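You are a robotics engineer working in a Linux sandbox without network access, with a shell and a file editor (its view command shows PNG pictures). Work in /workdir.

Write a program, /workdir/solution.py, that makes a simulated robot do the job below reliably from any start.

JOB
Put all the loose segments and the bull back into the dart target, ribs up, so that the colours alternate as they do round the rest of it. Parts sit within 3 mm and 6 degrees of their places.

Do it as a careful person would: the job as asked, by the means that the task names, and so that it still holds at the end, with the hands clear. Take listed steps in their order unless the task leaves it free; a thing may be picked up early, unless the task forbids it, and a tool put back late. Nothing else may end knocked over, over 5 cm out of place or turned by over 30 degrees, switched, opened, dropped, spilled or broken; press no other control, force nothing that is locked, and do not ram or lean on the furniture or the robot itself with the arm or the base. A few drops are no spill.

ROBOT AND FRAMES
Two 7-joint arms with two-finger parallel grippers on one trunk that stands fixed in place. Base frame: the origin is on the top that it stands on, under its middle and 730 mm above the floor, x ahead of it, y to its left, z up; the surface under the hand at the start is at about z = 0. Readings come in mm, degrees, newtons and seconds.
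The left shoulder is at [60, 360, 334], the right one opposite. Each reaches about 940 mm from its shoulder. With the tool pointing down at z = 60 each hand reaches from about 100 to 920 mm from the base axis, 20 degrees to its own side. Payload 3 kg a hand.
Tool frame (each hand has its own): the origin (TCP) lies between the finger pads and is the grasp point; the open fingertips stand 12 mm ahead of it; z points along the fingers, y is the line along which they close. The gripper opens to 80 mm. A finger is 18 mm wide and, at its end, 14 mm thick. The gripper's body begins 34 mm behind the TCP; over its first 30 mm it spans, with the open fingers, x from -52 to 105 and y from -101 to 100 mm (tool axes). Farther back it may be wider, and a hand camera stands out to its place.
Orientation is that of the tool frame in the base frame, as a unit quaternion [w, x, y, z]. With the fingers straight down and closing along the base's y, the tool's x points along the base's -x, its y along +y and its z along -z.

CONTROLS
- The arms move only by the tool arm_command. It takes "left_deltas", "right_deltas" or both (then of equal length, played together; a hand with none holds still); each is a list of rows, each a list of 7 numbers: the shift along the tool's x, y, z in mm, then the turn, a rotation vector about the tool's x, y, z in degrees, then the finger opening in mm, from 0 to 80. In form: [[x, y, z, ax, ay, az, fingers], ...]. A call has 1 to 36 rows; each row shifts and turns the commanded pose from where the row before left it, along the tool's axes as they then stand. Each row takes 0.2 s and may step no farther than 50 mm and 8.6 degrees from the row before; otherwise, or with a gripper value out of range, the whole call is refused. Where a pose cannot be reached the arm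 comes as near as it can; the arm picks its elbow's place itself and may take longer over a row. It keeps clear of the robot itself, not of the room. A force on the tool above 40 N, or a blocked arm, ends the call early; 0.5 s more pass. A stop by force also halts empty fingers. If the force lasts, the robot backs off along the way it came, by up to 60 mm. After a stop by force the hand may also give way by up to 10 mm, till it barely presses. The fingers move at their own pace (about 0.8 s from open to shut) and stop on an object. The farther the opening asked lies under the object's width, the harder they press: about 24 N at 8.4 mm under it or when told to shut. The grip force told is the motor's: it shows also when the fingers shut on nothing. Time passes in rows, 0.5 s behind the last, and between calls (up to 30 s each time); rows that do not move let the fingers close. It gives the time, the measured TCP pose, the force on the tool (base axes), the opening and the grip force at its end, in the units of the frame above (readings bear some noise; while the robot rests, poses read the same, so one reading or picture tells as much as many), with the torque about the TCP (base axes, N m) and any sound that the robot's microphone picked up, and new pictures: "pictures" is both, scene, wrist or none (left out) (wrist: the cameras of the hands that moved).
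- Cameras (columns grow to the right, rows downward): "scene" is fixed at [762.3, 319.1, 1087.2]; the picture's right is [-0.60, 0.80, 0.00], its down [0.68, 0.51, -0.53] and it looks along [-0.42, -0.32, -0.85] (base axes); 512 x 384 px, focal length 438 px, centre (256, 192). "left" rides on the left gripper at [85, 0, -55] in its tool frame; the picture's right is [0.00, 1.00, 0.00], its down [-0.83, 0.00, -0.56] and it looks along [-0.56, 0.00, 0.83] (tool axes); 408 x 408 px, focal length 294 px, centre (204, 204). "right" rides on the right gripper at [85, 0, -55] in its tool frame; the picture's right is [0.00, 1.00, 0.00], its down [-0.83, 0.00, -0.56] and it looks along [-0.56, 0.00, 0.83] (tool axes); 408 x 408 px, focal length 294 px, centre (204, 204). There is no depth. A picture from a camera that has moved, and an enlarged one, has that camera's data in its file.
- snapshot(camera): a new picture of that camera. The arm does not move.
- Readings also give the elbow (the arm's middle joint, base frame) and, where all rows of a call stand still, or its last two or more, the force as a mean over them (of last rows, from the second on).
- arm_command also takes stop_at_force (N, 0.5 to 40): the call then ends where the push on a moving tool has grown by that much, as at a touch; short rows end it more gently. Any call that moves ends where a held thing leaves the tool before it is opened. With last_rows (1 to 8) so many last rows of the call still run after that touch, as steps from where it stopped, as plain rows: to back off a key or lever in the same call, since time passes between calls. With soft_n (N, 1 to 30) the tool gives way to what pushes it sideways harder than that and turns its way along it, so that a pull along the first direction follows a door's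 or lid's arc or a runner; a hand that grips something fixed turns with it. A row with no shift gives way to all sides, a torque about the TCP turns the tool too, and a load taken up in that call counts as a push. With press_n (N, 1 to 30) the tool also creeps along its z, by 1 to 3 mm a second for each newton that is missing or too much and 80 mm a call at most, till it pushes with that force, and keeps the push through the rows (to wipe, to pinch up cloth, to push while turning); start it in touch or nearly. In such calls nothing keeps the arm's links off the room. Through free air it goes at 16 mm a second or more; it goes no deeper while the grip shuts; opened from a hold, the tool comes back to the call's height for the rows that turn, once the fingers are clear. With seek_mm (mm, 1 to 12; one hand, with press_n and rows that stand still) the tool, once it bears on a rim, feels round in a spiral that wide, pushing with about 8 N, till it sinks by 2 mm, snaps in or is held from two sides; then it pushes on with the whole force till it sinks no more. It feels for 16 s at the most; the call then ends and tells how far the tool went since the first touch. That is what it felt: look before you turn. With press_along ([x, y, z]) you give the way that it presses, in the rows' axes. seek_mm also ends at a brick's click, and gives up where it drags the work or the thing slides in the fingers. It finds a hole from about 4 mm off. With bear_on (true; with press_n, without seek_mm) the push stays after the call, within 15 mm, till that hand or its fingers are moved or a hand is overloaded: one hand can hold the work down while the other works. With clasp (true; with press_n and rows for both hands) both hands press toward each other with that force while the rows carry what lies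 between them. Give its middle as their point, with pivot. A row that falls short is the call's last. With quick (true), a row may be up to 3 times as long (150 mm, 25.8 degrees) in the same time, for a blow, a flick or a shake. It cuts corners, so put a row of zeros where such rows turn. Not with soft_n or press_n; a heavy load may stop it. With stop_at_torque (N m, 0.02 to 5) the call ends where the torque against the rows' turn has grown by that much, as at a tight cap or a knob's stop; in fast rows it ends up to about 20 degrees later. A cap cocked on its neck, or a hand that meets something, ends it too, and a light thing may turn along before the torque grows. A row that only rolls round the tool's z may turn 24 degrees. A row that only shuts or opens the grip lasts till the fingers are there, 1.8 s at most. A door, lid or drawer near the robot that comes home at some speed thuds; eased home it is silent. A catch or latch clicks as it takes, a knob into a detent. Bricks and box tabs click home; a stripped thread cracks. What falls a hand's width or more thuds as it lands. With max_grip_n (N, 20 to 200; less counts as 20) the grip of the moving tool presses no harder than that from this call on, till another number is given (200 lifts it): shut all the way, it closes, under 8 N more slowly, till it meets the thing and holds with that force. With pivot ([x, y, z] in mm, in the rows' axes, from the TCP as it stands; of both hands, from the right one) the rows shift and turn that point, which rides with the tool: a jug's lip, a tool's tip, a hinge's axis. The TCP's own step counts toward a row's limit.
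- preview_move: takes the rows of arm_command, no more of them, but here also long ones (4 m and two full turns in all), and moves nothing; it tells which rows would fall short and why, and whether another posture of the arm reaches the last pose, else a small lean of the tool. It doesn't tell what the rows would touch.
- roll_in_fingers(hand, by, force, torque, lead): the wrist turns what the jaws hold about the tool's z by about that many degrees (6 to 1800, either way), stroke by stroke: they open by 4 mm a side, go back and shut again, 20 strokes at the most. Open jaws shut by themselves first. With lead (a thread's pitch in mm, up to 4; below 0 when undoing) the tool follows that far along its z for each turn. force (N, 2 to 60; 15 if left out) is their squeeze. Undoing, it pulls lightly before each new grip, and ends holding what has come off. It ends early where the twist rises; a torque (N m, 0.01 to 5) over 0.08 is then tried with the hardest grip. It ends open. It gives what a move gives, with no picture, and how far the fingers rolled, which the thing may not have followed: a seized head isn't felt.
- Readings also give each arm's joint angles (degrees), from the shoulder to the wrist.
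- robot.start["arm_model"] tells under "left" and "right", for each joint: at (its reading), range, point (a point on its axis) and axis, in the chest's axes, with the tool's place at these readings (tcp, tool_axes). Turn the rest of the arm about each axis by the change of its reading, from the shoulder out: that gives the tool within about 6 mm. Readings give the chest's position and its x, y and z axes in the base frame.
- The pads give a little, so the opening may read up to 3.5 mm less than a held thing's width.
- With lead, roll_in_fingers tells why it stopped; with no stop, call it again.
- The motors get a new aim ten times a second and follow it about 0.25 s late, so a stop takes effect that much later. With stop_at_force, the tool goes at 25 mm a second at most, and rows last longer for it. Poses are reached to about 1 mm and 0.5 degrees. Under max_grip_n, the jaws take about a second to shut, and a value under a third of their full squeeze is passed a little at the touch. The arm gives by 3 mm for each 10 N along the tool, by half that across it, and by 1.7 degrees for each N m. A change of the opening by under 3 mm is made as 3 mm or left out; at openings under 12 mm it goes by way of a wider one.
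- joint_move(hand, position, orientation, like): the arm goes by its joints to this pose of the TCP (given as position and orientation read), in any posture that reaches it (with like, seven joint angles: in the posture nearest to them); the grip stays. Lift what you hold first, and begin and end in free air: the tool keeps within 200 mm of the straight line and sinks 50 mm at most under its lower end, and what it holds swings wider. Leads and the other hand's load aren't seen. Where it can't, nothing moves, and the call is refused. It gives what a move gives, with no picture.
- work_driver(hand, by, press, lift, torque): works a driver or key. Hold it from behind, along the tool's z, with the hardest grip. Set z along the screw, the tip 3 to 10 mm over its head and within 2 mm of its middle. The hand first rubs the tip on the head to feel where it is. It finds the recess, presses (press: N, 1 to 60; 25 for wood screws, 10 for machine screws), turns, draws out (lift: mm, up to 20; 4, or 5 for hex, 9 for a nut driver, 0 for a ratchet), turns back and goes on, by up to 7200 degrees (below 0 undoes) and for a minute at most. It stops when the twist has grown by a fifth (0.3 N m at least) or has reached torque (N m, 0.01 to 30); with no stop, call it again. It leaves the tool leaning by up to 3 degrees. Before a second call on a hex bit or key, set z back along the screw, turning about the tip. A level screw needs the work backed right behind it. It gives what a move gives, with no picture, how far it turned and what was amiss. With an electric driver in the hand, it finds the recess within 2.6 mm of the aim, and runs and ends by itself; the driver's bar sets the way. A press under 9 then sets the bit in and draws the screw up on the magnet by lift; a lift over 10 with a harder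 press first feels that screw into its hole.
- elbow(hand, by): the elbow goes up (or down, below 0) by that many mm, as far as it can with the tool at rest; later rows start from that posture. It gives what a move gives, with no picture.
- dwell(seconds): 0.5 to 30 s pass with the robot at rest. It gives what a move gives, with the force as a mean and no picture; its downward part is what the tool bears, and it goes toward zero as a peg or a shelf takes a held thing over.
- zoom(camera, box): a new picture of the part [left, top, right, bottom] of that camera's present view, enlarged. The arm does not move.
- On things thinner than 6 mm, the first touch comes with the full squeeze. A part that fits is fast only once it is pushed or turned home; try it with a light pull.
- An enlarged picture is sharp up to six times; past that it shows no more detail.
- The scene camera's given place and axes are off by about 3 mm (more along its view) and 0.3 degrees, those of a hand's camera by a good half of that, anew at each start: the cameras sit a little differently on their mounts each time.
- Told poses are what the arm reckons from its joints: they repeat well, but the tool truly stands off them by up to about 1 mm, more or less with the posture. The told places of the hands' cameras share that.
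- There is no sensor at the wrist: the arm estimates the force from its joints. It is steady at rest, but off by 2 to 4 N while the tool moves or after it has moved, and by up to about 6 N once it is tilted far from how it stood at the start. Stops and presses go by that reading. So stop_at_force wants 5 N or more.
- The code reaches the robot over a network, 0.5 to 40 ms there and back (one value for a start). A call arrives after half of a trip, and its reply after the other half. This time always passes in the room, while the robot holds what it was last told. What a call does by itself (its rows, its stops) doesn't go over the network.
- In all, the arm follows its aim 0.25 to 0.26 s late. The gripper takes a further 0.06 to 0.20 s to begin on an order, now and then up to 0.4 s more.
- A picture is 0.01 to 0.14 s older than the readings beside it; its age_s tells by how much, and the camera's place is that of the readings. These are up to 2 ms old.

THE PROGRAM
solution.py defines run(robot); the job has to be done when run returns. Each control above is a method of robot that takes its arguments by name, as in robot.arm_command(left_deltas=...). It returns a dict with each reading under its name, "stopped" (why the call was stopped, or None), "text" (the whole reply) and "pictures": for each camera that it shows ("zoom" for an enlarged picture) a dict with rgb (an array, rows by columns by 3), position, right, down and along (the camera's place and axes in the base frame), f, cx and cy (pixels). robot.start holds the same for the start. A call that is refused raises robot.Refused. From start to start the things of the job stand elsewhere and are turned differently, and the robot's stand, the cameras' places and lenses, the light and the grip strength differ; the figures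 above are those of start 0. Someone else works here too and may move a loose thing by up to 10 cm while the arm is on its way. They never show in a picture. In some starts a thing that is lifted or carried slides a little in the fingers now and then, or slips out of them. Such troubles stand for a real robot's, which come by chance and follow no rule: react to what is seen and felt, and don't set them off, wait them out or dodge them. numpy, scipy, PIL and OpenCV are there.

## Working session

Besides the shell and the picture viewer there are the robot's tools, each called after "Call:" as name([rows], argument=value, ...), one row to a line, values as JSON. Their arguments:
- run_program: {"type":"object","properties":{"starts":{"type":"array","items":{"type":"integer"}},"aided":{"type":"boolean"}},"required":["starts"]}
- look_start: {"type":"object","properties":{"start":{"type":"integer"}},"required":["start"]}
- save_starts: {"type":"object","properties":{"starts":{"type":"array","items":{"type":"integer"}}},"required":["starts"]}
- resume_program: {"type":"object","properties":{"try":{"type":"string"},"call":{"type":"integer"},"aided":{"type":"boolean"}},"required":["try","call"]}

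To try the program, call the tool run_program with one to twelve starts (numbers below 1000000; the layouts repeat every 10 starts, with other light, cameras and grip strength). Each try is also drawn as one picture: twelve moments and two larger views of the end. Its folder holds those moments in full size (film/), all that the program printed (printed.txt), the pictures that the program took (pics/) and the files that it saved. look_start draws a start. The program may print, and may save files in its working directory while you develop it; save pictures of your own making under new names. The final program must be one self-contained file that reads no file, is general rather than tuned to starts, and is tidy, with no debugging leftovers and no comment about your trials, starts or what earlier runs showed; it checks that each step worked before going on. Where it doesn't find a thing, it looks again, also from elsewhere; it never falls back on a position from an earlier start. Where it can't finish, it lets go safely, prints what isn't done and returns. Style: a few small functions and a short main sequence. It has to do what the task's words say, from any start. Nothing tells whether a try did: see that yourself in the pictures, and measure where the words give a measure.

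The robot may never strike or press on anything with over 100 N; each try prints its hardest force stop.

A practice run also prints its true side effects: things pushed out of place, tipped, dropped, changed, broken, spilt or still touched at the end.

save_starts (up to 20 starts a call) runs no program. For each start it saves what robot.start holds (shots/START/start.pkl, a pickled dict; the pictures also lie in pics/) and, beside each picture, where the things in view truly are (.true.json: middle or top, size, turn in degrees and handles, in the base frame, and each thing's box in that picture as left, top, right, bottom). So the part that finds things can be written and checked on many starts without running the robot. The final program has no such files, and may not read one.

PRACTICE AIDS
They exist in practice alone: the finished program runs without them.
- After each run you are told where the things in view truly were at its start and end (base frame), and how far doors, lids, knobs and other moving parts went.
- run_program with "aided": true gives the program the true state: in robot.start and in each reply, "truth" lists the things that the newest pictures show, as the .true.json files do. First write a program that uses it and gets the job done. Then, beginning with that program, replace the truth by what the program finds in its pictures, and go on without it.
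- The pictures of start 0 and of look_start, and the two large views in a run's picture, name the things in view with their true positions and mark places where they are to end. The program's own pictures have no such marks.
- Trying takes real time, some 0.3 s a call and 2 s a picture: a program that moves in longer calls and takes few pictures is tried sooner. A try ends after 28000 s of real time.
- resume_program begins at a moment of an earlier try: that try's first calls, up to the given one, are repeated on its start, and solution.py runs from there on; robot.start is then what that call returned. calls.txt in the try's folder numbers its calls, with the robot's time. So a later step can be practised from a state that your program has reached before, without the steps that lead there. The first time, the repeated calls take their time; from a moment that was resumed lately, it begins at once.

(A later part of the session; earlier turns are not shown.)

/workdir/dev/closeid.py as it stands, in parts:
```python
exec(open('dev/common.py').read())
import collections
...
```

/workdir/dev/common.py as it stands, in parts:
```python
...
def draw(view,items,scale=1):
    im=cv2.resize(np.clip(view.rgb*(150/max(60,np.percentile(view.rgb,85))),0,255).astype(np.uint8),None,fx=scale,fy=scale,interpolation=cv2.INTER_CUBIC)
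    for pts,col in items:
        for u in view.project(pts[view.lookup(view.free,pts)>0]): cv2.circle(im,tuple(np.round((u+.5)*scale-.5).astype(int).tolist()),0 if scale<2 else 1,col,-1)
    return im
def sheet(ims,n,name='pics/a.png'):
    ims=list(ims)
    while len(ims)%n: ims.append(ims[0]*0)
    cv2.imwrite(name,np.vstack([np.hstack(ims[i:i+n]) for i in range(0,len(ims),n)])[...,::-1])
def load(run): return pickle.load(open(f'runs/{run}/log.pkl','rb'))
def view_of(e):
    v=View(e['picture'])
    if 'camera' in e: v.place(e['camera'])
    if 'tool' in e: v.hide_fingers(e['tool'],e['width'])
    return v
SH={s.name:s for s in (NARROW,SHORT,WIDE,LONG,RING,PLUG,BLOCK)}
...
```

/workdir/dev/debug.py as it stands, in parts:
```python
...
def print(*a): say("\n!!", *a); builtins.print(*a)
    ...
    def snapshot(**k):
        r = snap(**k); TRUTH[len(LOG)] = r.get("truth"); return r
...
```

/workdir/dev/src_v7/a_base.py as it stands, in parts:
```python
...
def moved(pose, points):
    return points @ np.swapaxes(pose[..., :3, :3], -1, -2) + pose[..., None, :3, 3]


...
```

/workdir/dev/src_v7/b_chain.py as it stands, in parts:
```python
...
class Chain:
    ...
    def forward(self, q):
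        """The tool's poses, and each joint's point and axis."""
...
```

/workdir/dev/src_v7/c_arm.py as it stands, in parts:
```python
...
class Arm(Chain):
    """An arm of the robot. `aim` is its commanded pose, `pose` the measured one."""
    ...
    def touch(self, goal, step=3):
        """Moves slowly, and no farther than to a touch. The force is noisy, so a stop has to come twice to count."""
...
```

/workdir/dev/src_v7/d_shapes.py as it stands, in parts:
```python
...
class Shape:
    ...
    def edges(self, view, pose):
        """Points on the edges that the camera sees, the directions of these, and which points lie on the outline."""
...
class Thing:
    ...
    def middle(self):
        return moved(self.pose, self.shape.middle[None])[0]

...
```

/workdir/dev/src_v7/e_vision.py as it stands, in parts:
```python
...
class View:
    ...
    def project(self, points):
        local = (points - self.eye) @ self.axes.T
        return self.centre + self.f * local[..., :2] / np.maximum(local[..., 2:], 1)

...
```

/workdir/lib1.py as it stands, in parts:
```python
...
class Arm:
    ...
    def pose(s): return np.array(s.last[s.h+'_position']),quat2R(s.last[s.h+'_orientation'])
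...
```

```bash
cd /workdir; cp dev/final_v7.py solution.py; for s in 880457 4180; do echo == $s; grep -B2 -A7 "STOP" runs/035_start$s/dev.txt | cut -c1-260 | grep -v '^$' | head -30; grep -B2 -A3 "the force on the tool pas" runs/035_start$s/calls_dev.txt | cut -c1-250; done
```

```text
== 880457
[v55 t758 c454] black wide segment at 443, 81 l y180 l0>0 w8/20 c0.4 -> [ 213.9 -257.9]  refit [-1.5  0.2  0. ] .72 .36 .34 .37 T0.6 w7.2 | P [ 0.2  0.1  0.3  0.  -0.4  0.2] | P [ 0.1  0.  -0.9 -0.2 -0.2 -0.3] | B [ 2.6 -1.3  1.4] 0.75 T-0.5 T5.9
[v58 t801 c482] yellow wide segment at 61, 220 r y360 l-30>-30 w52/64 c9.2 -> [441.6  82.2] RELAY refit [ 0.6  0.8 -0.2] .87 .52 .37 .51 T-0.3 w51.5
    STOP 828 call 495 stopped (right hand): the force on the tool passed its limit at 42 N (the readings are from after the stop); the commanded pose is now the measured one [140.4 237.   65.7] 0.0
!! yellow wide segment at 62, 220: the part slipped out
  search yellow wide segment at 123, 249 c 498 v 59
   locate 3 views 0.98
   inspect [167.1 258.8  22. ] True v 63 [166.6 260.6  13. ] x,z [8.7 4.9 0. ] [ 0.  0. 10.]
[v63 t848 c512] yellow wide segment at 167, 261 r y270 l-30>-30 w53/65 c6.4 -> [441.6  82.2] RELAY refit [-0.3 -1.3  0.4] .86 .44 .49 .49 T1.1 w52.0 T4.4 refit [ 0.8  0.7 -0.2] .84 .40 .50 .46
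493 825.7 r arm_command {} goal [  77.7  205.7   17.4 -152.3   61.1   40.5] miss [ 0.3 -0.2 -0.3] 0.3 q [ 40.4  47.9  38.7 130.3 -12.4  -2.  -58. ] F [0.8, -0.2, 0.1] w 51.5 
494 826.8 r arm_command {} goal [  77.7  205.7   65.4 -152.3   61.1   40.5] miss [ 0.3 -0.6  0.3] 0.3 q [ 35.   41.7  44.9 133.3 -11.6   2.3 -56.3] F [0.1, -1.3, -1.4] w 51.5 
495 828.0 r joint_move {} goal [ 198.9  275.4   79.3 -157.9   50.4   42.2] miss [-58.5 -38.4 -13.6] 2.6 q [ 33.2  44.4  44.  121.9  -3.7  17.2 -72.8] F [-1.3, 0.1, 0.5] w 0.0 stopped (right hand): the force on the tool passed its limit at 42 N (
496 828.9 r arm_command {} goal [ 140.4  237.    65.7 -158.5   53.7   40.9] miss [-1.4  0.2 -0.3] 0.6 q [ 33.5  44.3  43.8 122.2  -3.6  16.6 -72.2] F [-0.7, -0.7, 0.9] w 14.0 
497 829.9 r arm_command {} goal [ 139.   237.2  109.7 -158.1   54.5   40.9] miss [-0.7  0.  -0.3] 0.4 q [ 29.5  39.3  48.7 123.6  -1.6  20.7 -71.3] F [-1.0, -0.2, -0.9] w 14.0 
498 831.2 r arm_command {} goal [ 139.   237.2  109.7 -158.1   54.5   40.9] miss [-0.7  0.  -0.5] 0.4 q [ 29.5  39.3  48.7 123.6  -1.6  20.7 -71.3] F [-0.8, -0.1, -1.1] w 79.9 
== 4180
```

```bash
cd /workdir; grep -n -B1 -A60 "black wide segment at 32[0-9], -68[0-9] " runs/035_start4180/dev.txt | cut -c1-330 | grep -v '^[0-9]*-$' | grep -v "^[0-9]*-\[v" | head -70; grep "black wide" runs/035_start4180/dev.txt | cut -c1-400 | grep "^\[v"
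```

```text
7:[v18 t163 c111] black wide segment at 321, -684 r y0 l26>26 w8/20 c5.5 -> [ 264.3 -258.4]  refit [0.6 0.1 0.1] .94 .35 .29 .38 T0.9 w7.1 | P [-0.7  0.1 -0.7  0.1 -0.   0. ] | P SLID [-0.7 -0.2 -5.8 -0.2  2.8  0. ] | B [ 0.5 -0.8  1. ] 0.8 T12.4 SEEK [-4.4 -1.2  6.7] | P SLID [ 3.  -0.   1.3 -0.1  0.9  1.1] | B [ 0.3 -0.6  0.9]
8-!! black wide segment at 320, -684: the part doesn't go into its cell
9- T14.7
10:  search black wide segment at 320, -685 c 148 v 22
11-   locate 5 views 0.92
12-   inspect [ 318.7 -686.3   22. ] True v 28 [ 322.6 -686.    13. ] x,z [-8.7  5.   0. ] [ 0.  0. 10.]
13:[v28 t246 c161] black wide segment at 322, -686 r y270 l2>2 w52/64 c7.7 -> [ 322.6 -686. ] RELAY refit [ 0.  -0.6  0.2] .96 .27 .31 .35 T-0.4 w51.7 T2.6 refit [ 0.1  0.8 -0.1] .95 .29 .32 .32
14:[v30 t274 c175] black wide segment at 322, -687 r y90 l-2>-2 w52/64 c7.7 -> [ 322.6 -686.9] RELAY refit [-0.2  0.2 -0.2] .92 .33 .29 .33 T-0.6 w51.7 T3.6 refit [ 0.1 -0.1  0.1] .93 .33 .28 .33
15:[v32 t299 c189] black wide segment at 323, -687 r y0 l2>2 w47/59 c7.7 -> [ 323.  -687.1] RELAY refit [ 0.5 -0.1  0.1] .95 .35 .27 .37 T0.3 w46.6 T3.4 refit [0.4 0.4 0.2] .96 .36 .28 .38
16:[v34 t324 c203] black wide segment at 322, -687 r y0 l2>2 w47/59 c7.6 -> [ 322.6 -687.2] RELAY refit [ 0.   0.1 -0. ] .95 .34 .26 .39 T0.2 w47.0 T3.1 refit [-0.  -0.3  0.3] .96 .34 .28 .37
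17:[v36 t345 c217] black wide segment at 323, -687 r y360 l2>2 w47/59 c7.7 -> [ 322.7 -686.8] RELAY refit [ 0.1  0.2 -0. ] .94 .35 .25 .38 T-0.3 w47.0 T2.8 refit [-0.9  0.5  0. ] .96 .37 .27 .38
18:[v38 t367 c231] black wide segment at 323, -688 r y270 l2>2 w52/64 c7.7 -> [ 323.8 -688. ] RELAY refit [-0.8 -0.7  0.1] .95 .29 .30 .33 T0.5 w51.7 T3.5 refit [0.5 0.4 0.1] .95 .18 .30 .34
19:[v40 t391 c245] black wide segment at 323, -688 r y270 l-2>-2 w52/64 c7.7 -> [ 323.7 -688.4] RELAY refit [-0.1 -0.1  0. ] .95 .28 .29 .36 T-0.3 w51.7 T2.8 refit [0.4 0.1 0.4] .95 .20 .29 .33
20:[v42 t414 c259] black wide segment at 323, -688 r y270 l2>2 w52/64 c7.7 -> [ 323.8 -688.4] RELAY refit [-0.2 -0.  -0.1] .95 .30 .32 .34 T0.4 w51.7 T3.7 refit [-4.3  0.7  0.3] .95 .31 .26 .33
40-!! not done: black wide segment at 264, -258
42-wall 567 cpu 97 robot 1210
[v10 t51 c39] black wide segment at 515, -446 r y90 l26>26 w24/36 c4.2 -> [ 249.9 -165.9]  refit [ 1.  -0.3  0.2] .93 .37 .29 .31 T0.9 w23.2 | P [-0.  -0.6 -0.   0.3  0.1 -0.2] | P SLID [ 0.  -0.4 -3.1 -2.2  0.2 -0.1] | B [ 0.7 -0.6  0.6] 0.82 T0.6 T6.1
[v16 t132 c94] black wide segment at 191, -671 r y0 l-2>-2 w47/59 c10.0 -> [ 320.6 -683.9] RELAY refit [ 0.5 -0.1 -0.2] .95 .37 .28 .35 T-0.2 w46.8 T3.0 refit [-0.5  0.4  0. ] .96 .36 .26 .39
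[v18 t163 c111] black wide segment at 321, -684 r y0 l26>26 w8/20 c5.5 -> [ 264.3 -258.4]  refit [0.6 0.1 0.1] .94 .35 .29 .38 T0.9 w7.1 | P [-0.7  0.1 -0.7  0.1 -0.   0. ] | P SLID [-0.7 -0.2 -5.8 -0.2  2.8  0. ] | B [ 0.5 -0.8  1. ] 0.8 T12.4 SEEK [-4.4 -1.2  6.7] | P SLID [ 3.  -0.   1.3 -0.1  0.9  1.1] | B [ 0.3 -0.6  0.9] 0.82 T14.4 SEEK [-7.4 -2.8  6.7]
[v28 t246 c161] black wide segment at 322, -686 r y270 l2>2 w52/64 c7.7 -> [ 322.6 -686. ] RELAY refit [ 0.  -0.6  0.2] .96 .27 .31 .35 T-0.4 w51.7 T2.6 refit [ 0.1  0.8 -0.1] .95 .29 .32 .32
[v30 t274 c175] black wide segment at 322, -687 r y90 l-2>-2 w52/64 c7.7 -> [ 322.6 -686.9] RELAY refit [-0.2  0.2 -0.2] .92 .33 .29 .33 T-0.6 w51.7 T3.6 refit [ 0.1 -0.1  0.1] .93 .33 .28 .33
[v32 t299 c189] black wide segment at 323, -687 r y0 l2>2 w47/59 c7.7 -> [ 323.  -687.1] RELAY refit [ 0.5 -0.1  0.1] .95 .35 .27 .37 T0.3 w46.6 T3.4 refit [0.4 0.4 0.2] .96 .36 .28 .38
[v34 t324 c203] black wide segment at 322, -687 r y0 l2>2 w47/59 c7.6 -> [ 322.6 -687.2] RELAY refit [ 0.   0.1 -0. ] .95 .34 .26 .39 T0.2 w47.0 T3.1 refit [-0.  -0.3  0.3] .96 .34 .28 .37
[v36 t345 c217] black wide segment at 323, -687 r y360 l2>2 w47/59 c7.7 -> [ 322.7 -686.8] RELAY refit [ 0.1  0.2 -0. ] .94 .35 .25 .38 T-0.3 w47.0 T2.8 refit [-0.9  0.5  0. ] .96 .37 .27 .38
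[v38 t367 c231] black wide segment at 323, -688 r y270 l2>2 w52/64 c7.7 -> [ 323.8 -688. ] RELAY refit [-0.8 -0.7  0.1] .95 .29 .30 .33 T0.5 w51.7 T3.5 refit [0.5 0.4 0.1] .95 .18 .30 .34
[v40 t391 c245] black wide segment at 323, -688 r y270 l-2>-2 w52/64 c7.7 -> [ 323.7 -688.4] RELAY refit [-0.1 -0.1  0. ] .95 .28 .29 .36 T-0.3 w51.7 T2.8 refit [0.4 0.1 0.4] .95 .20 .29 .33
[v42 t414 c259] black wide segment at 323, -688 r y270 l2>2 w52/64 c7.7 -> [ 323.8 -688.4] RELAY refit [-0.2 -0.  -0.1] .95 .30 .32 .34 T0.4 w51.7 T3.7 refit [-4.3  0.7  0.3] .95 .31 .26 .33
[v44 t440 c273] black wide segment at 327, -691 r y90 l-2>-2 w52/64 c7.7 -> [ 327.7 -691.4] RELAY refit [-0.2  0.8 -0.2] .92 .34 .29 .33 T0.2 w51.7 T3.5 refit [-0.3 -0.2  0.1] .92 .33 .27 .29
[v46 t468 c287] black wide segment at 328, -691 r y270 l-2>-2 w52/64 c7.7 -> [ 328.5 -691.7] RELAY refit [ 0.2 -0.9  0.1] .94 .20 .30 .33 T0.3 w51.7 T3.4 refit [0.1 1.  0.4] .95 .29 .31 .39
```

```bash
cd /workdir; cat > dev/t.py <<'EOF'
exec(open('dev/common.py').read())
L=load('035_start4180')
ims=[]
for i in (19,20,21):
    e=L[i]; v=view_of(e); name,was,held=e['held']; P=e['tool']@held; s=SH[name]
    pts=moved(P,s.edges(v,P)[0])
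    v.rgb=255*(v.rgb/255)**0.55
    for items in ([],[(pts,(255,0,255))]):
        im=draw(v,items,2); c=(2*v.project(moved(P,s.middle[None])[0])).astype(int); c=np.clip(c,200,616)
        ims.append(im[c[1]-200:c[1]+200,c[0]-200:c[0]+200])
    print(i,P[:3,3],P[:3,2])
sheet(ims[0::2]+ims[1::2],3)
EOF
python dev/t.py; sed -n '/^12[5-9] \|^13[0-9] \|^14[0-6] /p' runs/035_start4180/calls_dev.txt | sed 's/q \[[^]]*\]//; s/arm_command//' | cut -c1-200
```

```text
19 [ 320.59 -684.5    48.35] [-0. -0.  1.]
20 [ 264.97 -257.62   49.34] [-0.04 -0.02  1.  ]
21 [ 258.05 -262.02   58.43] [-0.01 -0.    1.  ]
126 181.6 r  {} goal [ 266.4 -258.6   77.2   35.3 -147.6    9.2] miss [ 0.  -0.1 -0.1] 0.1  F [-1.3, 0.5, 0.1] w 6.9 
127 186.2 r  {'stop_at_force': 5} goal [ 266.4 -258.6   47.2   35.3 -147.6    9.2] miss [ 0.8  0.2 13.4] 0.2  F [0.0, 1.4, -0.5] w 6.9 stopped in row 20 (right hand): the force on the tool changed by 
128 187.4 r  {'stop_at_force': 5} goal [ 266.4 -258.6   47.2   35.3 -147.6    9.2] miss [ 0.3  0.3 12.4] 0.1  F [-1.2, 1.5, -0.9] w 6.9 stopped in row 3 (right hand): the force on the tool changed by 
129 196.8 r  {'seek_mm': 4} goal [ 266.7 -258.3   59.6   35.3 -147.7    9.1] miss [-4.7 -1.5 -5.7] 1.2  F [-0.3, 0.0, 2.5] w 6.9 stopped in row 3 (right hand): it sank and bears again, or is held fro
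130 197.7 r  {} goal [ 262.  -259.8   95.2   33.8 -147.5    9.4] miss [0.1 0.  0.1] 0.1  F [-0.2, 0.2, -2.0] w 6.9 
132 198.7 r  {} goal [ 269.5 -256.8   76.    33.6 -146.9    9.4] miss [ 0.2 -0.2 -0.2] 0.2  F [0.5, 1.6, -0.4] w 6.9 
133 201.9 r  {'stop_at_force': 5} goal [ 269.5 -256.8   46.    33.6 -146.9    9.4] miss [ 0.6 -0.3 19.9] 0.2  F [0.6, 0.4, 0.4] w 6.9 stopped in row 14 (right hand): the force on the tool changed by a
134 203.3 r  {'stop_at_force': 5} goal [ 269.5 -256.8   46.    33.6 -146.9    9.4] miss [ 0.9 -0.1 17.9] 0.2  F [-0.8, 0.6, 0.2] w 6.9 stopped in row 4 (right hand): the force on the tool changed by a
135 205.1 r  {'stop_at_force': 5} goal [ 269.5 -256.8   46.    33.6 -146.9    9.4] miss [ 0.9  0.4 14.4] 0.2  F [-1.4, 0.5, 1.6] w 6.9 stopped in row 6 (right hand): the force on the tool changed by a
136 206.1 r  {'stop_at_force': 5} goal [ 269.5 -256.8   46.    33.6 -146.9    9.4] miss [ 0.9  0.4 14.4] 0.2  F [-1.7, 0.6, 0.9] w 6.9 stopped in row 2 (right hand): the force on the tool changed by a
137 214.3 r  {'seek_mm': 4} goal [ 270.4 -256.4   60.4   33.8 -146.8    9.2] miss [-8.3 -3.2 -7.7] 1.1  F [-0.5, 0.9, 2.7] w 6.9 stopped in row 3 (right hand): it sank and bears again, or is held fro
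138 215.2 r  {} goal [ 262.1 -259.6   94.    34.9 -147.1   10.2] miss [-0.4  0.1 -0.2] 0.1  F [-1.2, 0.9, -0.7] w 6.9 
139 215.9 r  {} goal [ 261.7 -259.5   93.8   34.8 -147.    10.2] miss [0.  0.1 0.1] 0.1  F [-1.1, 0.8, -0.6] w 6.9 
140 217.7 r joint_move {} goal [ 348.3 -350.7  100.9   14.8 -152.2    7.1] miss [-0.1 -0.6  0.3] 0.1  F [0.8, 0.9, -0.1] w 6.9 
141 219.3 r joint_move {} goal [ 381.2 -462.2   86.8   -2.8 -152.2   -0.2] miss [-0.5  0.1 -0.4] 0.2  F [0.7, 1.8, -1.9] w 6.9 
142 220.9 r joint_move {} goal [ 369.8 -575.1   83.4  -21.2 -151.3   -3.8] miss [ 0.2  0.1 -0. ] 0.2  F [0.5, 2.0, -1.3] w 6.9 
143 222.5 r joint_move {} goal [ 321.  -684.8   79.7  -39.8 -149.4   -9.2] miss [-0.1 -0.5 -0.3] 0.3  F [2.2, 0.8, -0.8] w 6.9 
144 225.8 r  {'stop_at_force': 5} goal [ 320.9 -685.3   28.9  -39.7 -149.6   -8.9] miss [-0.3  0.6 15.5] 0.1  F [0.3, 0.1, -1.1] w 6.9 stopped in row 14 (right hand): the force on the tool changed by 
145 226.8 r  {'stop_at_force': 5} goal [ 320.9 -685.3   28.9  -39.7 -149.6   -8.9] miss [ 0.   0.3 14.7] 0.0  F [-0.2, -0.1, -1.3] w 6.9 stopped in row 2 (right hand): the force on the tool changed by
146 227.7 r  {} goal [ 320.9 -685.    43.6  -39.7 -149.6   -8.9] miss [ 0.   0.1 -0.1] 0.1  F [-0.2, -0.1, -1.2] w 13.9 
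```

View /workdir/pics/a.png

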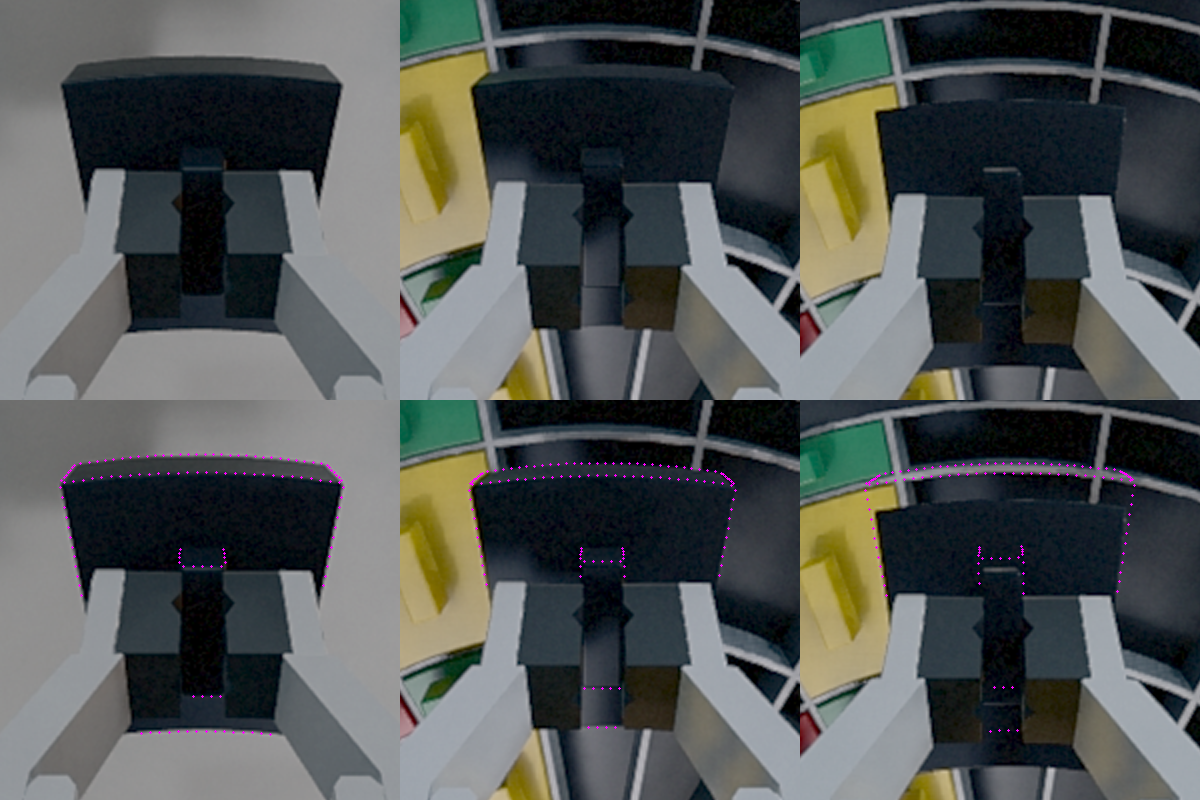

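```bash
cd /workdir; python - <<'EOF'
import glob,json,numpy as np
fs=sorted(glob.glob('runs/034_start4180/pics/*.json'),key=lambda f:int(f.split('/')[-1].split('_')[0]))
calls={int(l.split()[0]):l.split()[1:] for l in open('runs/034_start4180/calls.txt') if l.split() and l.split()[0].isdigit()}
out=[]
for f in fs:
    d=json.load(open(f)); d=d.get('camera',d) if isinstance(d.get('camera'),dict) else d
    p=np.array(d['position']); a=np.array(d['along']); g=p+a*(p[2]-20)/max(-a[2],.2)
    n=f.split('/')[-1][:-5]; out.append(f"{n[:5]}({g[0]:.0f},{g[1]:.0f},h{p[2]:.0f})")
print(' '.join(out[38:]))
EOF
head -3 runs/034_start4180/calls.txt
```

```text
301_r(344,-251,h175) 320_l(515,143,h133) 324_l(518,135,h352) 327_l(606,139,h223) 330_l(602,139,h170) 332_l(605,137,h169) 334_l(608,140,h170) 337_l(605,142,h170) 341_l(606,147,h133) 347_l(607,146,h133) 350_l(217,-160,h140) 368_r(378,-520,h167) 375_r(379,-520,h168) 378_r(219,-130,h174) 396_l(306,111,h152) 402_l(306,112,h151) 405_l(199,-221,h160) 424_r(562,-530,h132) 431_r(560,-530,h132) 434_r(397,-191,h141) 440_r(395,-191,h136) 457_r(517,-637,h152) 463_r(517,-637,h152) 467_r(289,-152,h159) 486_l(432,204,h133) 493_l(431,204,h133) 496_l(286,-210,h141) 516_r(230,87,h167) 522_r(229,88,h167) 525_r(281,-201,h174) 541_r(384,218,h142) 547_r(384,217,h142) 550_r(403,-190,h150) 567_r(193,-419,h179) 582_r(531,16,h179) 591_l(539,67,h133) 598_l(539,67,h133) 601_l(234,-273,h140) 619_r(98,-467,h164) 641_r(589,-161,h352) 643_r(648,-65,h222) 646_r(645,-65,h169) 649_r(648,-68,h169) 651_r(651,-65,h170) 653_r(648,-62,h170) 679_r(651,-60,h353) 681_r(666,-60,h223) 683_r(662,-61,h170) 686_r(666,-64,h170) 689_r(668,-61,h170) 691_r(666,-59,h169) 717_r(665,-61,h353) 722_r(667,-62,h222) 724_r(664,-61,h170) 727_r(668,-64,h170) 729_r(670,-62,h170) 731_r(668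,-58,h170) 739_l(672,-53,h133) 745_l(672,-54,h133) 748_l(295,-239,h141) 769_r(400,-190,h430)
1 1.5 s joint_move
2 3.8 s joint_move
3 5.3 s joint_move
```

```bash
cd /workdir; python - <<'EOF'
import cv2,numpy as np
n=['619_right','641_right','643_right','646_right','653_right','679_right','681_right','717_right','722_right']
ims=[]
for k in n:
    im=cv2.resize(cv2.imread(f'runs/034_start4180/pics/{k}.png'),(340,340),interpolation=cv2.INTER_AREA); cv2.putText(im,k,(2,14),0,.5,(255,0,255),2); ims.append(im)
ims.append(ims[0]*0)
cv2.imwrite('pics/a.png',np.vstack([np.hstack(ims[:5]),np.hstack(ims[5:])]))
EOF
sed -n '619,641p' runs/034_start4180/calls.txt | awk '{printf "%s:%s:%s ", $1,$2,substr($4,1,1)}'; grep -h "red short ring segment at 14[0-9], -47" runs/03[0-5]_start*0/dev.txt | grep "^\[v" | cut -c1-210
```

```text
619:999.0:j 620:1000.6:j 621:1002.2:j 622:1004.4:j 623:1004.5:s 624:1006.5:j 625:1006.5:s 626:1010.1:j 627:1010.2:s 628:1014.0:j 629:1017.7:j 630:1017.7:s 631:1020.1:j 632:1020.2:s 633:1023.3:j 634:1023.3:s 635:1035.9:j 636:1037.1:j 637:1038.2:j 638:1039.4:a 639:1043.3:a 640:1044.9:a 641:1045.6:a [v65 t824 c515] red short ring segment at 145, -475 r y269 l50>50 w16/28 c14.7 -> [531.2  63.8] RELAY refit [1.3 1.  0.7] .89 .20 .43 .23 T0.7 w14.8 T3.8 refit [ 0.8 -0.1 -2.5] .85 .29 .41 .28
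[v65 t807 c511] red short ring segment at 145, -474 r y270 l50>50 w16/28 c14.2 -> [528.9  66. ] RELAY refit [2.5 1.4 0.8] .84 .25 .41 .26 T0.3 w15.0 T3.9 refit [-0.2 -0.6 -0.8] .80 .28 .40 .28
[v96 t1087 c669] red short ring segment at 145, -476 r y270 l50>50 w16/28 c14.9 -> [468.8  92.3] RELAY refit [0.5 0.3 1.1] .92 .20 .41 .22 T-0.0 w14.9 T3.0 refit [ 0.3  0.  -0.5] .86 .33 .40 .34
[v92 t1111 c696] red short ring segment at 146, -476 r y285 l62>62 w10/27 c15.8 -> [531.1  66.6] RELAY refit [0.7 0.6 0.7] .79 .13 .44 .23 T0.2 w7.4 T4.6 refit [-1.4  0.1  6. ] .84 .20 .41 .16
```

View /workdir/pics/a.png

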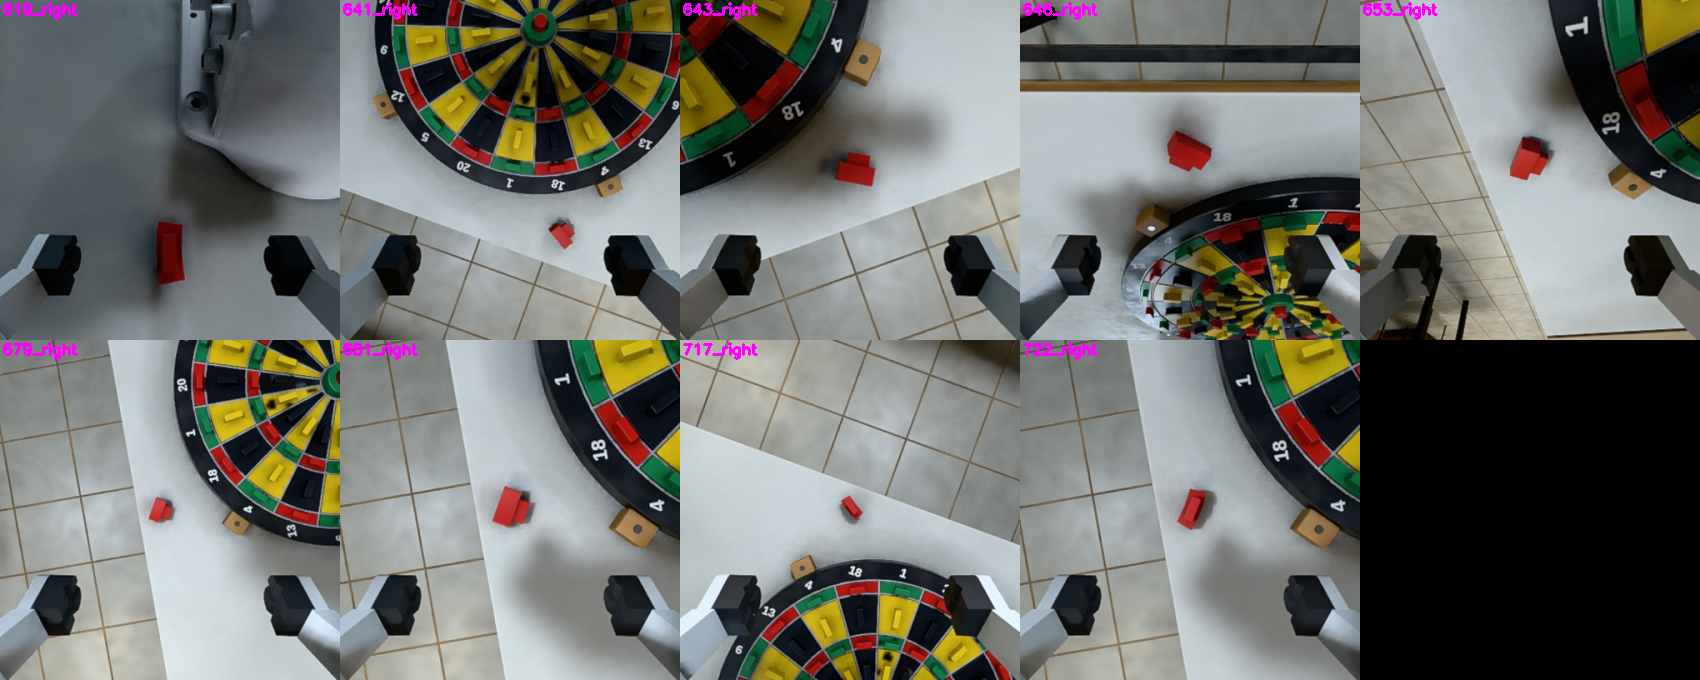

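```bash
cd /workdir; sed -n '545,600p' runs/034_start4180/calls.txt | awk '{printf "%s:%s:%s ", $1,$2,substr($4,1,1)}'; echo; cat runs/034_start4180/pics/641_right.json | cut -c1-600
```

```text
545:866.1:j 546:867.8:j 547:867.9:s 548:868.8:a 549:875.3:a 550:876.1:a 551:877.5:a 552:878.2:a 553:879.0:a 554:880.1:a 555:883.0:a 556:884.3:a 557:885.2:a 558:891.6:j 559:894.0:j 560:896.3:j 561:898.7:j 562:900.1:j 563:901.6:j 564:903.1:j 565:903.1:s 566:904.7:a 567:908.6:a 568:909.6:a 569:910.3:a 570:911.2:a 571:913.1:j 572:915.4:j 573:916.8:j 574:918.3:j 575:919.9:j 576:922.9:a 577:923.9:a 578:925.5:a 579:927.0:j 580:928.0:j 581:929.0:a 582:930.5:a 583:931.4:a 584:932.7:a 585:934.2:j 586:934.2:s 587:936.1:j 588:936.1:s 589:939.2:j 590:942.1:j 591:942.2:s 592:946.0:j 593:949.7:j 594:949.7:s 595:952.1:j 596:952.1:s 597:955.1:j 598:955.1:s 599:967.9:a 600:969.5:j 
{"position": [586.8, -162.4, 352.4], "right": [-0.34, 0.9405, 0.0014], "down": [0.9404, 0.34, 0.0073], "along": [0.0064, 0.0038, -1.0], "f": 293.8, "cx": 204.0, "cy": 204.0, "age_s": 0.106}
```

```bash
cd /workdir; cat > solution.py <<'EOF'
import numpy as np
from PIL import Image
def run(robot):
    s = robot.start
    print({k: s[k] for k in ("time", "stopped", "right_position", "right_orientation", "right_grip_width", "right_force", "right_joint angles") if k in s})
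    Image.fromarray(robot.snapshot(camera="right")["pictures"]["right"]["rgb"]).save("r.png")
    Image.fromarray(robot.snapshot(camera="scene")["pictures"]["scene"]["rgb"]).save("s.png")
EOF
```

```text
(no output)
```

Call:
resume_program(try="034_start4180", call=577)

```text
start 4180: the program ran to its end; ended at 924 s after 2 calls; force stops 0; side effects: dart treble3 is still touched; picture: runs/036_start4180/film.png
truly, at the start (base frame, mm): narrow segment middle [393.0, 293.0, 13.0], turned -33.0 degrees; short ring segment middle [527.0, -621.0, 13.0], turned 63.0 degrees; wide segment middle [138.0, 152.0, 13.0], turned 94.0 degrees; long ring segment middle [309.0, 91.0, 13.0], turned 7.0 degrees; narrow segment middle [373.0, -590.0, 13.0], turned 116.0 degrees; short ring segment middle [146.0, -476.0, 13.0], turned 172.0 degrees; wide segment middle [515.0, -446.0, 13.0], turned -132.0 degrees; long ring segment middle [239.0, -439.0, 13.0], turned -22.0 degrees; narrow segment middle [531.0, 67.0, 13.0], turned 116.0 degrees; short ring segment middle [433.0, 195.0, 13.0], turned -78.0 degrees; wide segment middle [320.0, -684.0, 13.0], turned -115.0 degrees; long ring segment middle [405.0, -503.0, 13.0], turned 34.0 degrees; narrow segment middle [232.0, 299.0, 13.0], turned -44.0 degrees; short ring segment middle [240.0, 117.0, 13.0], turned 70.0 degrees; wide segment middle [191.0, -670.0, 13.0], turned -159.0 degrees; long ring segment middle [516.0, 135.0, 13.0], turned -174.0 degrees
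truly, at the end (base frame, mm): narrow segment middle [336.0, -200.0, 21.0], turned 99.0 degrees; short ring segment middle [298.0, -138.0, 21.0], turned 63.0 degrees; wide segment middle [251.0, -214.0, 21.0], turned 99.0 degrees; long ring segment middle [213.0, -220.0, 21.0], turned 99.0 degrees; narrow segment middle [336.0, -179.0, 21.0], turned 81.0 degrees; short ring segment middle [530.0, 64.0, 13.0], turned -91.0 degrees; wide segment middle [251.0, -167.0, 21.0], turned 81.0 degrees; long ring segment middle [233.0, -275.0, 21.0], turned 117.0 degrees; narrow segment middle [342.0, -161.0, 21.0], turned 63.0 degrees; short ring segment middle [287.0, -208.0, 21.0], turned 99.0 degrees; wide segment middle [266.0, -122.0, 21.0], turned 63.0 degrees; long ring segment middle [232.0, -104.0, 21.0], turned 63.0 degrees; narrow segment middle [342.0, -220.0, 21.0], turned 117.0 degrees; short ring segment middle [287.0, -172.0, 21.0], turned 81.0 degrees; wide segment middle [265.0, -258.0, 21.0], turned 117.0 degrees; long ring segment middle [214.0, -160.0, 21.0], turned 81.0 degrees
{'time': 923.9, 'stopped': "stopped in row 2 (right hand): the force on the tool changed by as much as was asked; the commanded pose now lies on the row's line, as far along as the tool got", 'right_position': [531.0, 72.0, 35.0], 'right_orientation': [0.298, 0.641, -0.64, 0.301], 'right_grip_width': 7.3, 'right_force': [-4.0, -1.0, 1.2], 'right_joint angles': [55.9, 68.8, -7.2, 55.7, -22.7, 96.6, -33.4]}
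```

```bash
cd /workdir; cp dev/final_v7.py solution.py; d=$(ls -dt runs/* | head -1); echo $d; python - $d <<'EOF'
import cv2,sys,numpy as np
a,b=(cv2.imread(sys.argv[1]+'/'+n) for n in ('r.png','s.png'))
cv2.imwrite('pics/a.png',np.hstack([cv2.resize(a,(576,576)),cv2.resize(b,(768,576))]))
EOF
```

```text
runs/036_start4180
```

View /workdir/pics/a.png

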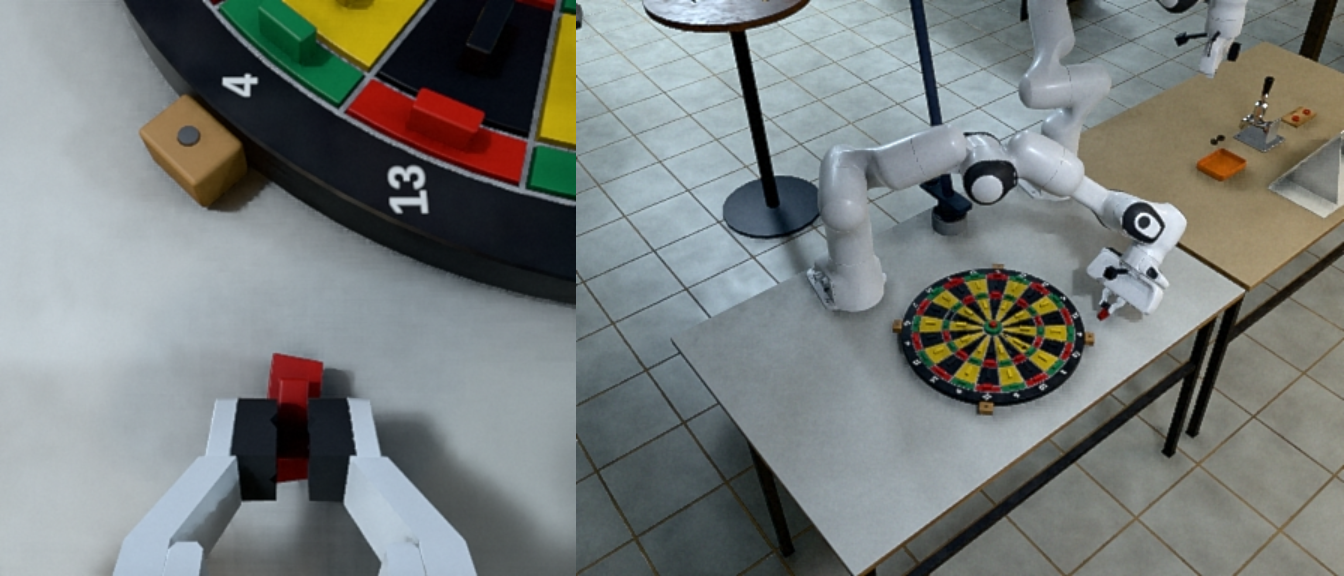

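```bash
cd /workdir; sed -n '493,496p' runs/035_start880457/calls.txt; cat src/*.py > solution.py; cat >> solution.py <<'EOF'

def run(robot):
    from PIL import Image
    np.set_printoptions(precision=1, suppress=True)
    robot.start["arm_model"] = MODEL
    arm = Arm(robot, "right"); arm.opening = 0
    q0, q1 = arm.q.copy(), np.array([33.2, 44.4, 44., 121.9, -3.7, 17.2, -72.8])
    print(arm.pose[:3, 3], arm.width)
    offset = arm.pose @ inv(arm.forward(q0)[0][0])
    for k in (0.2, 0.4, 0.6, 0.8, 1.0, 1.2):
        ok = arm.touch(offset @ arm.forward(q0 + k * (q1 - q0))[0][0], step=1.5)
        r = robot.dwell(seconds=0.5)
        print(k, ok, arm.pose[:3, 3], arm.width, r["right_force"])
        if not ok:
            break
    np.save("pose.npy", arm.pose)
    Image.fromarray(robot.snapshot(camera="right")["pictures"]["right"]["rgb"]).save("r.png")
EOF
python - <<'EOF' >> solution.py
import pickle
print("MODEL =", pickle.load(open('shots/7/start.pkl','rb'))["arm_model"])
EOF
sed -i 's/    robot.start\["arm_model"\] = MODEL/    robot.start.setdefault("arm_model", MODEL)/' solution.py; python -c "import ast;ast.parse(open('/workdir/solution.py').read())"
```

```text
493 825.7 s arm_command
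494 826.8 s arm_command
495 828.0 s joint_move
496 828.9 s arm_command
```

Call:
resume_program(try="035_start880457", call=494)

```text
start 880457: the program ran to its end; ended at 835 s after 6 calls; force stops 0; side effects: dart outer17 is still touched; picture: runs/037_start880457/film.png
truly, at the start (base frame, mm): narrow segment middle [361.0, 248.0, 13.0], turned -95.0 degrees; short ring segment middle [540.0, -551.0, 13.0], turned 30.0 degrees; wide segment middle [61.0, 221.0, 13.0], turned -133.0 degrees; long ring segment middle [253.0, 53.0, 13.0], turned 29.0 degrees; narrow segment middle [327.0, -575.0, 13.0], turned 62.0 degrees; short ring segment middle [128.0, -485.0, 13.0], turned -128.0 degrees; wide segment middle [495.0, -429.0, 13.0], turned -68.0 degrees; long ring segment middle [182.0, -583.0, 13.0], turned -26.0 degrees; narrow segment middle [444.0, 83.0, 13.0], turned -104.0 degrees; short ring segment middle [248.0, 166.0, 13.0], turned -76.0 degrees; wide segment middle [289.0, -668.0, 13.0], turned -42.0 degrees; long ring segment middle [385.0, -461.0, 13.0], turned 21.0 degrees; narrow segment middle [46.0, 116.0, 13.0], turned -84.0 degrees; short ring segment middle [98.0, 43.0, 13.0], turned 63.0 degrees; wide segment middle [179.0, -670.0, 13.0], turned 128.0 degrees; long ring segment middle [473.0, 156.0, 13.0], turned -11.0 degrees
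truly, at the end (base frame, mm): narrow segment middle [293.0, -161.0, 21.0], turned 63.0 degrees; short ring segment middle [248.0, -138.0, 21.0], turned 63.0 degrees; wide segment middle [80.0, 231.0, 59.0], turned -131.0 degrees; long ring segment middle [165.0, -219.0, 21.0], turned 98.0 degrees; narrow segment middle [286.0, -180.0, 21.0], turned 81.0 degrees; short ring segment middle [128.0, -485.0, 13.0], turned -128.0 degrees; wide segment middle [202.0, -166.0, 21.0], turned 81.0 degrees; long ring segment middle [182.0, -583.0, 13.0], turned -26.0 degrees; narrow segment middle [287.0, -200.0, 21.0], turned 99.0 degrees; short ring segment middle [237.0, -207.0, 21.0], turned 99.0 degrees; wide segment middle [215.0, -122.0, 21.0], turned 63.0 degrees; long ring segment middle [184.0, -105.0, 21.0], turned 63.0 degrees; narrow segment middle [46.0, 116.0, 13.0], turned -84.0 degrees; short ring segment middle [237.0, -172.0, 21.0], turned 81.0 degrees; wide segment middle [216.0, -259.0, 21.0], turned 117.0 degrees; long ring segment middle [166.0, -161.0, 21.0], turned 81.0 degrees
[ 78.  205.3  65.6] 51.5
0.2 True [ 89.8 213.   63.8] 51.5 [-1.0, -1.4, 0.8]
0.4 False [ 97.5 216.1  63.8] 51.5 [-1.9, -1.7, -0.8]
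```

```bash
cd /workdir; cp dev/final_v7.py solution.py; d=$(ls -dt runs/* | head -1); echo $d; cp $d/r.png pics/a.png
```

```text
runs/037_start880457
```

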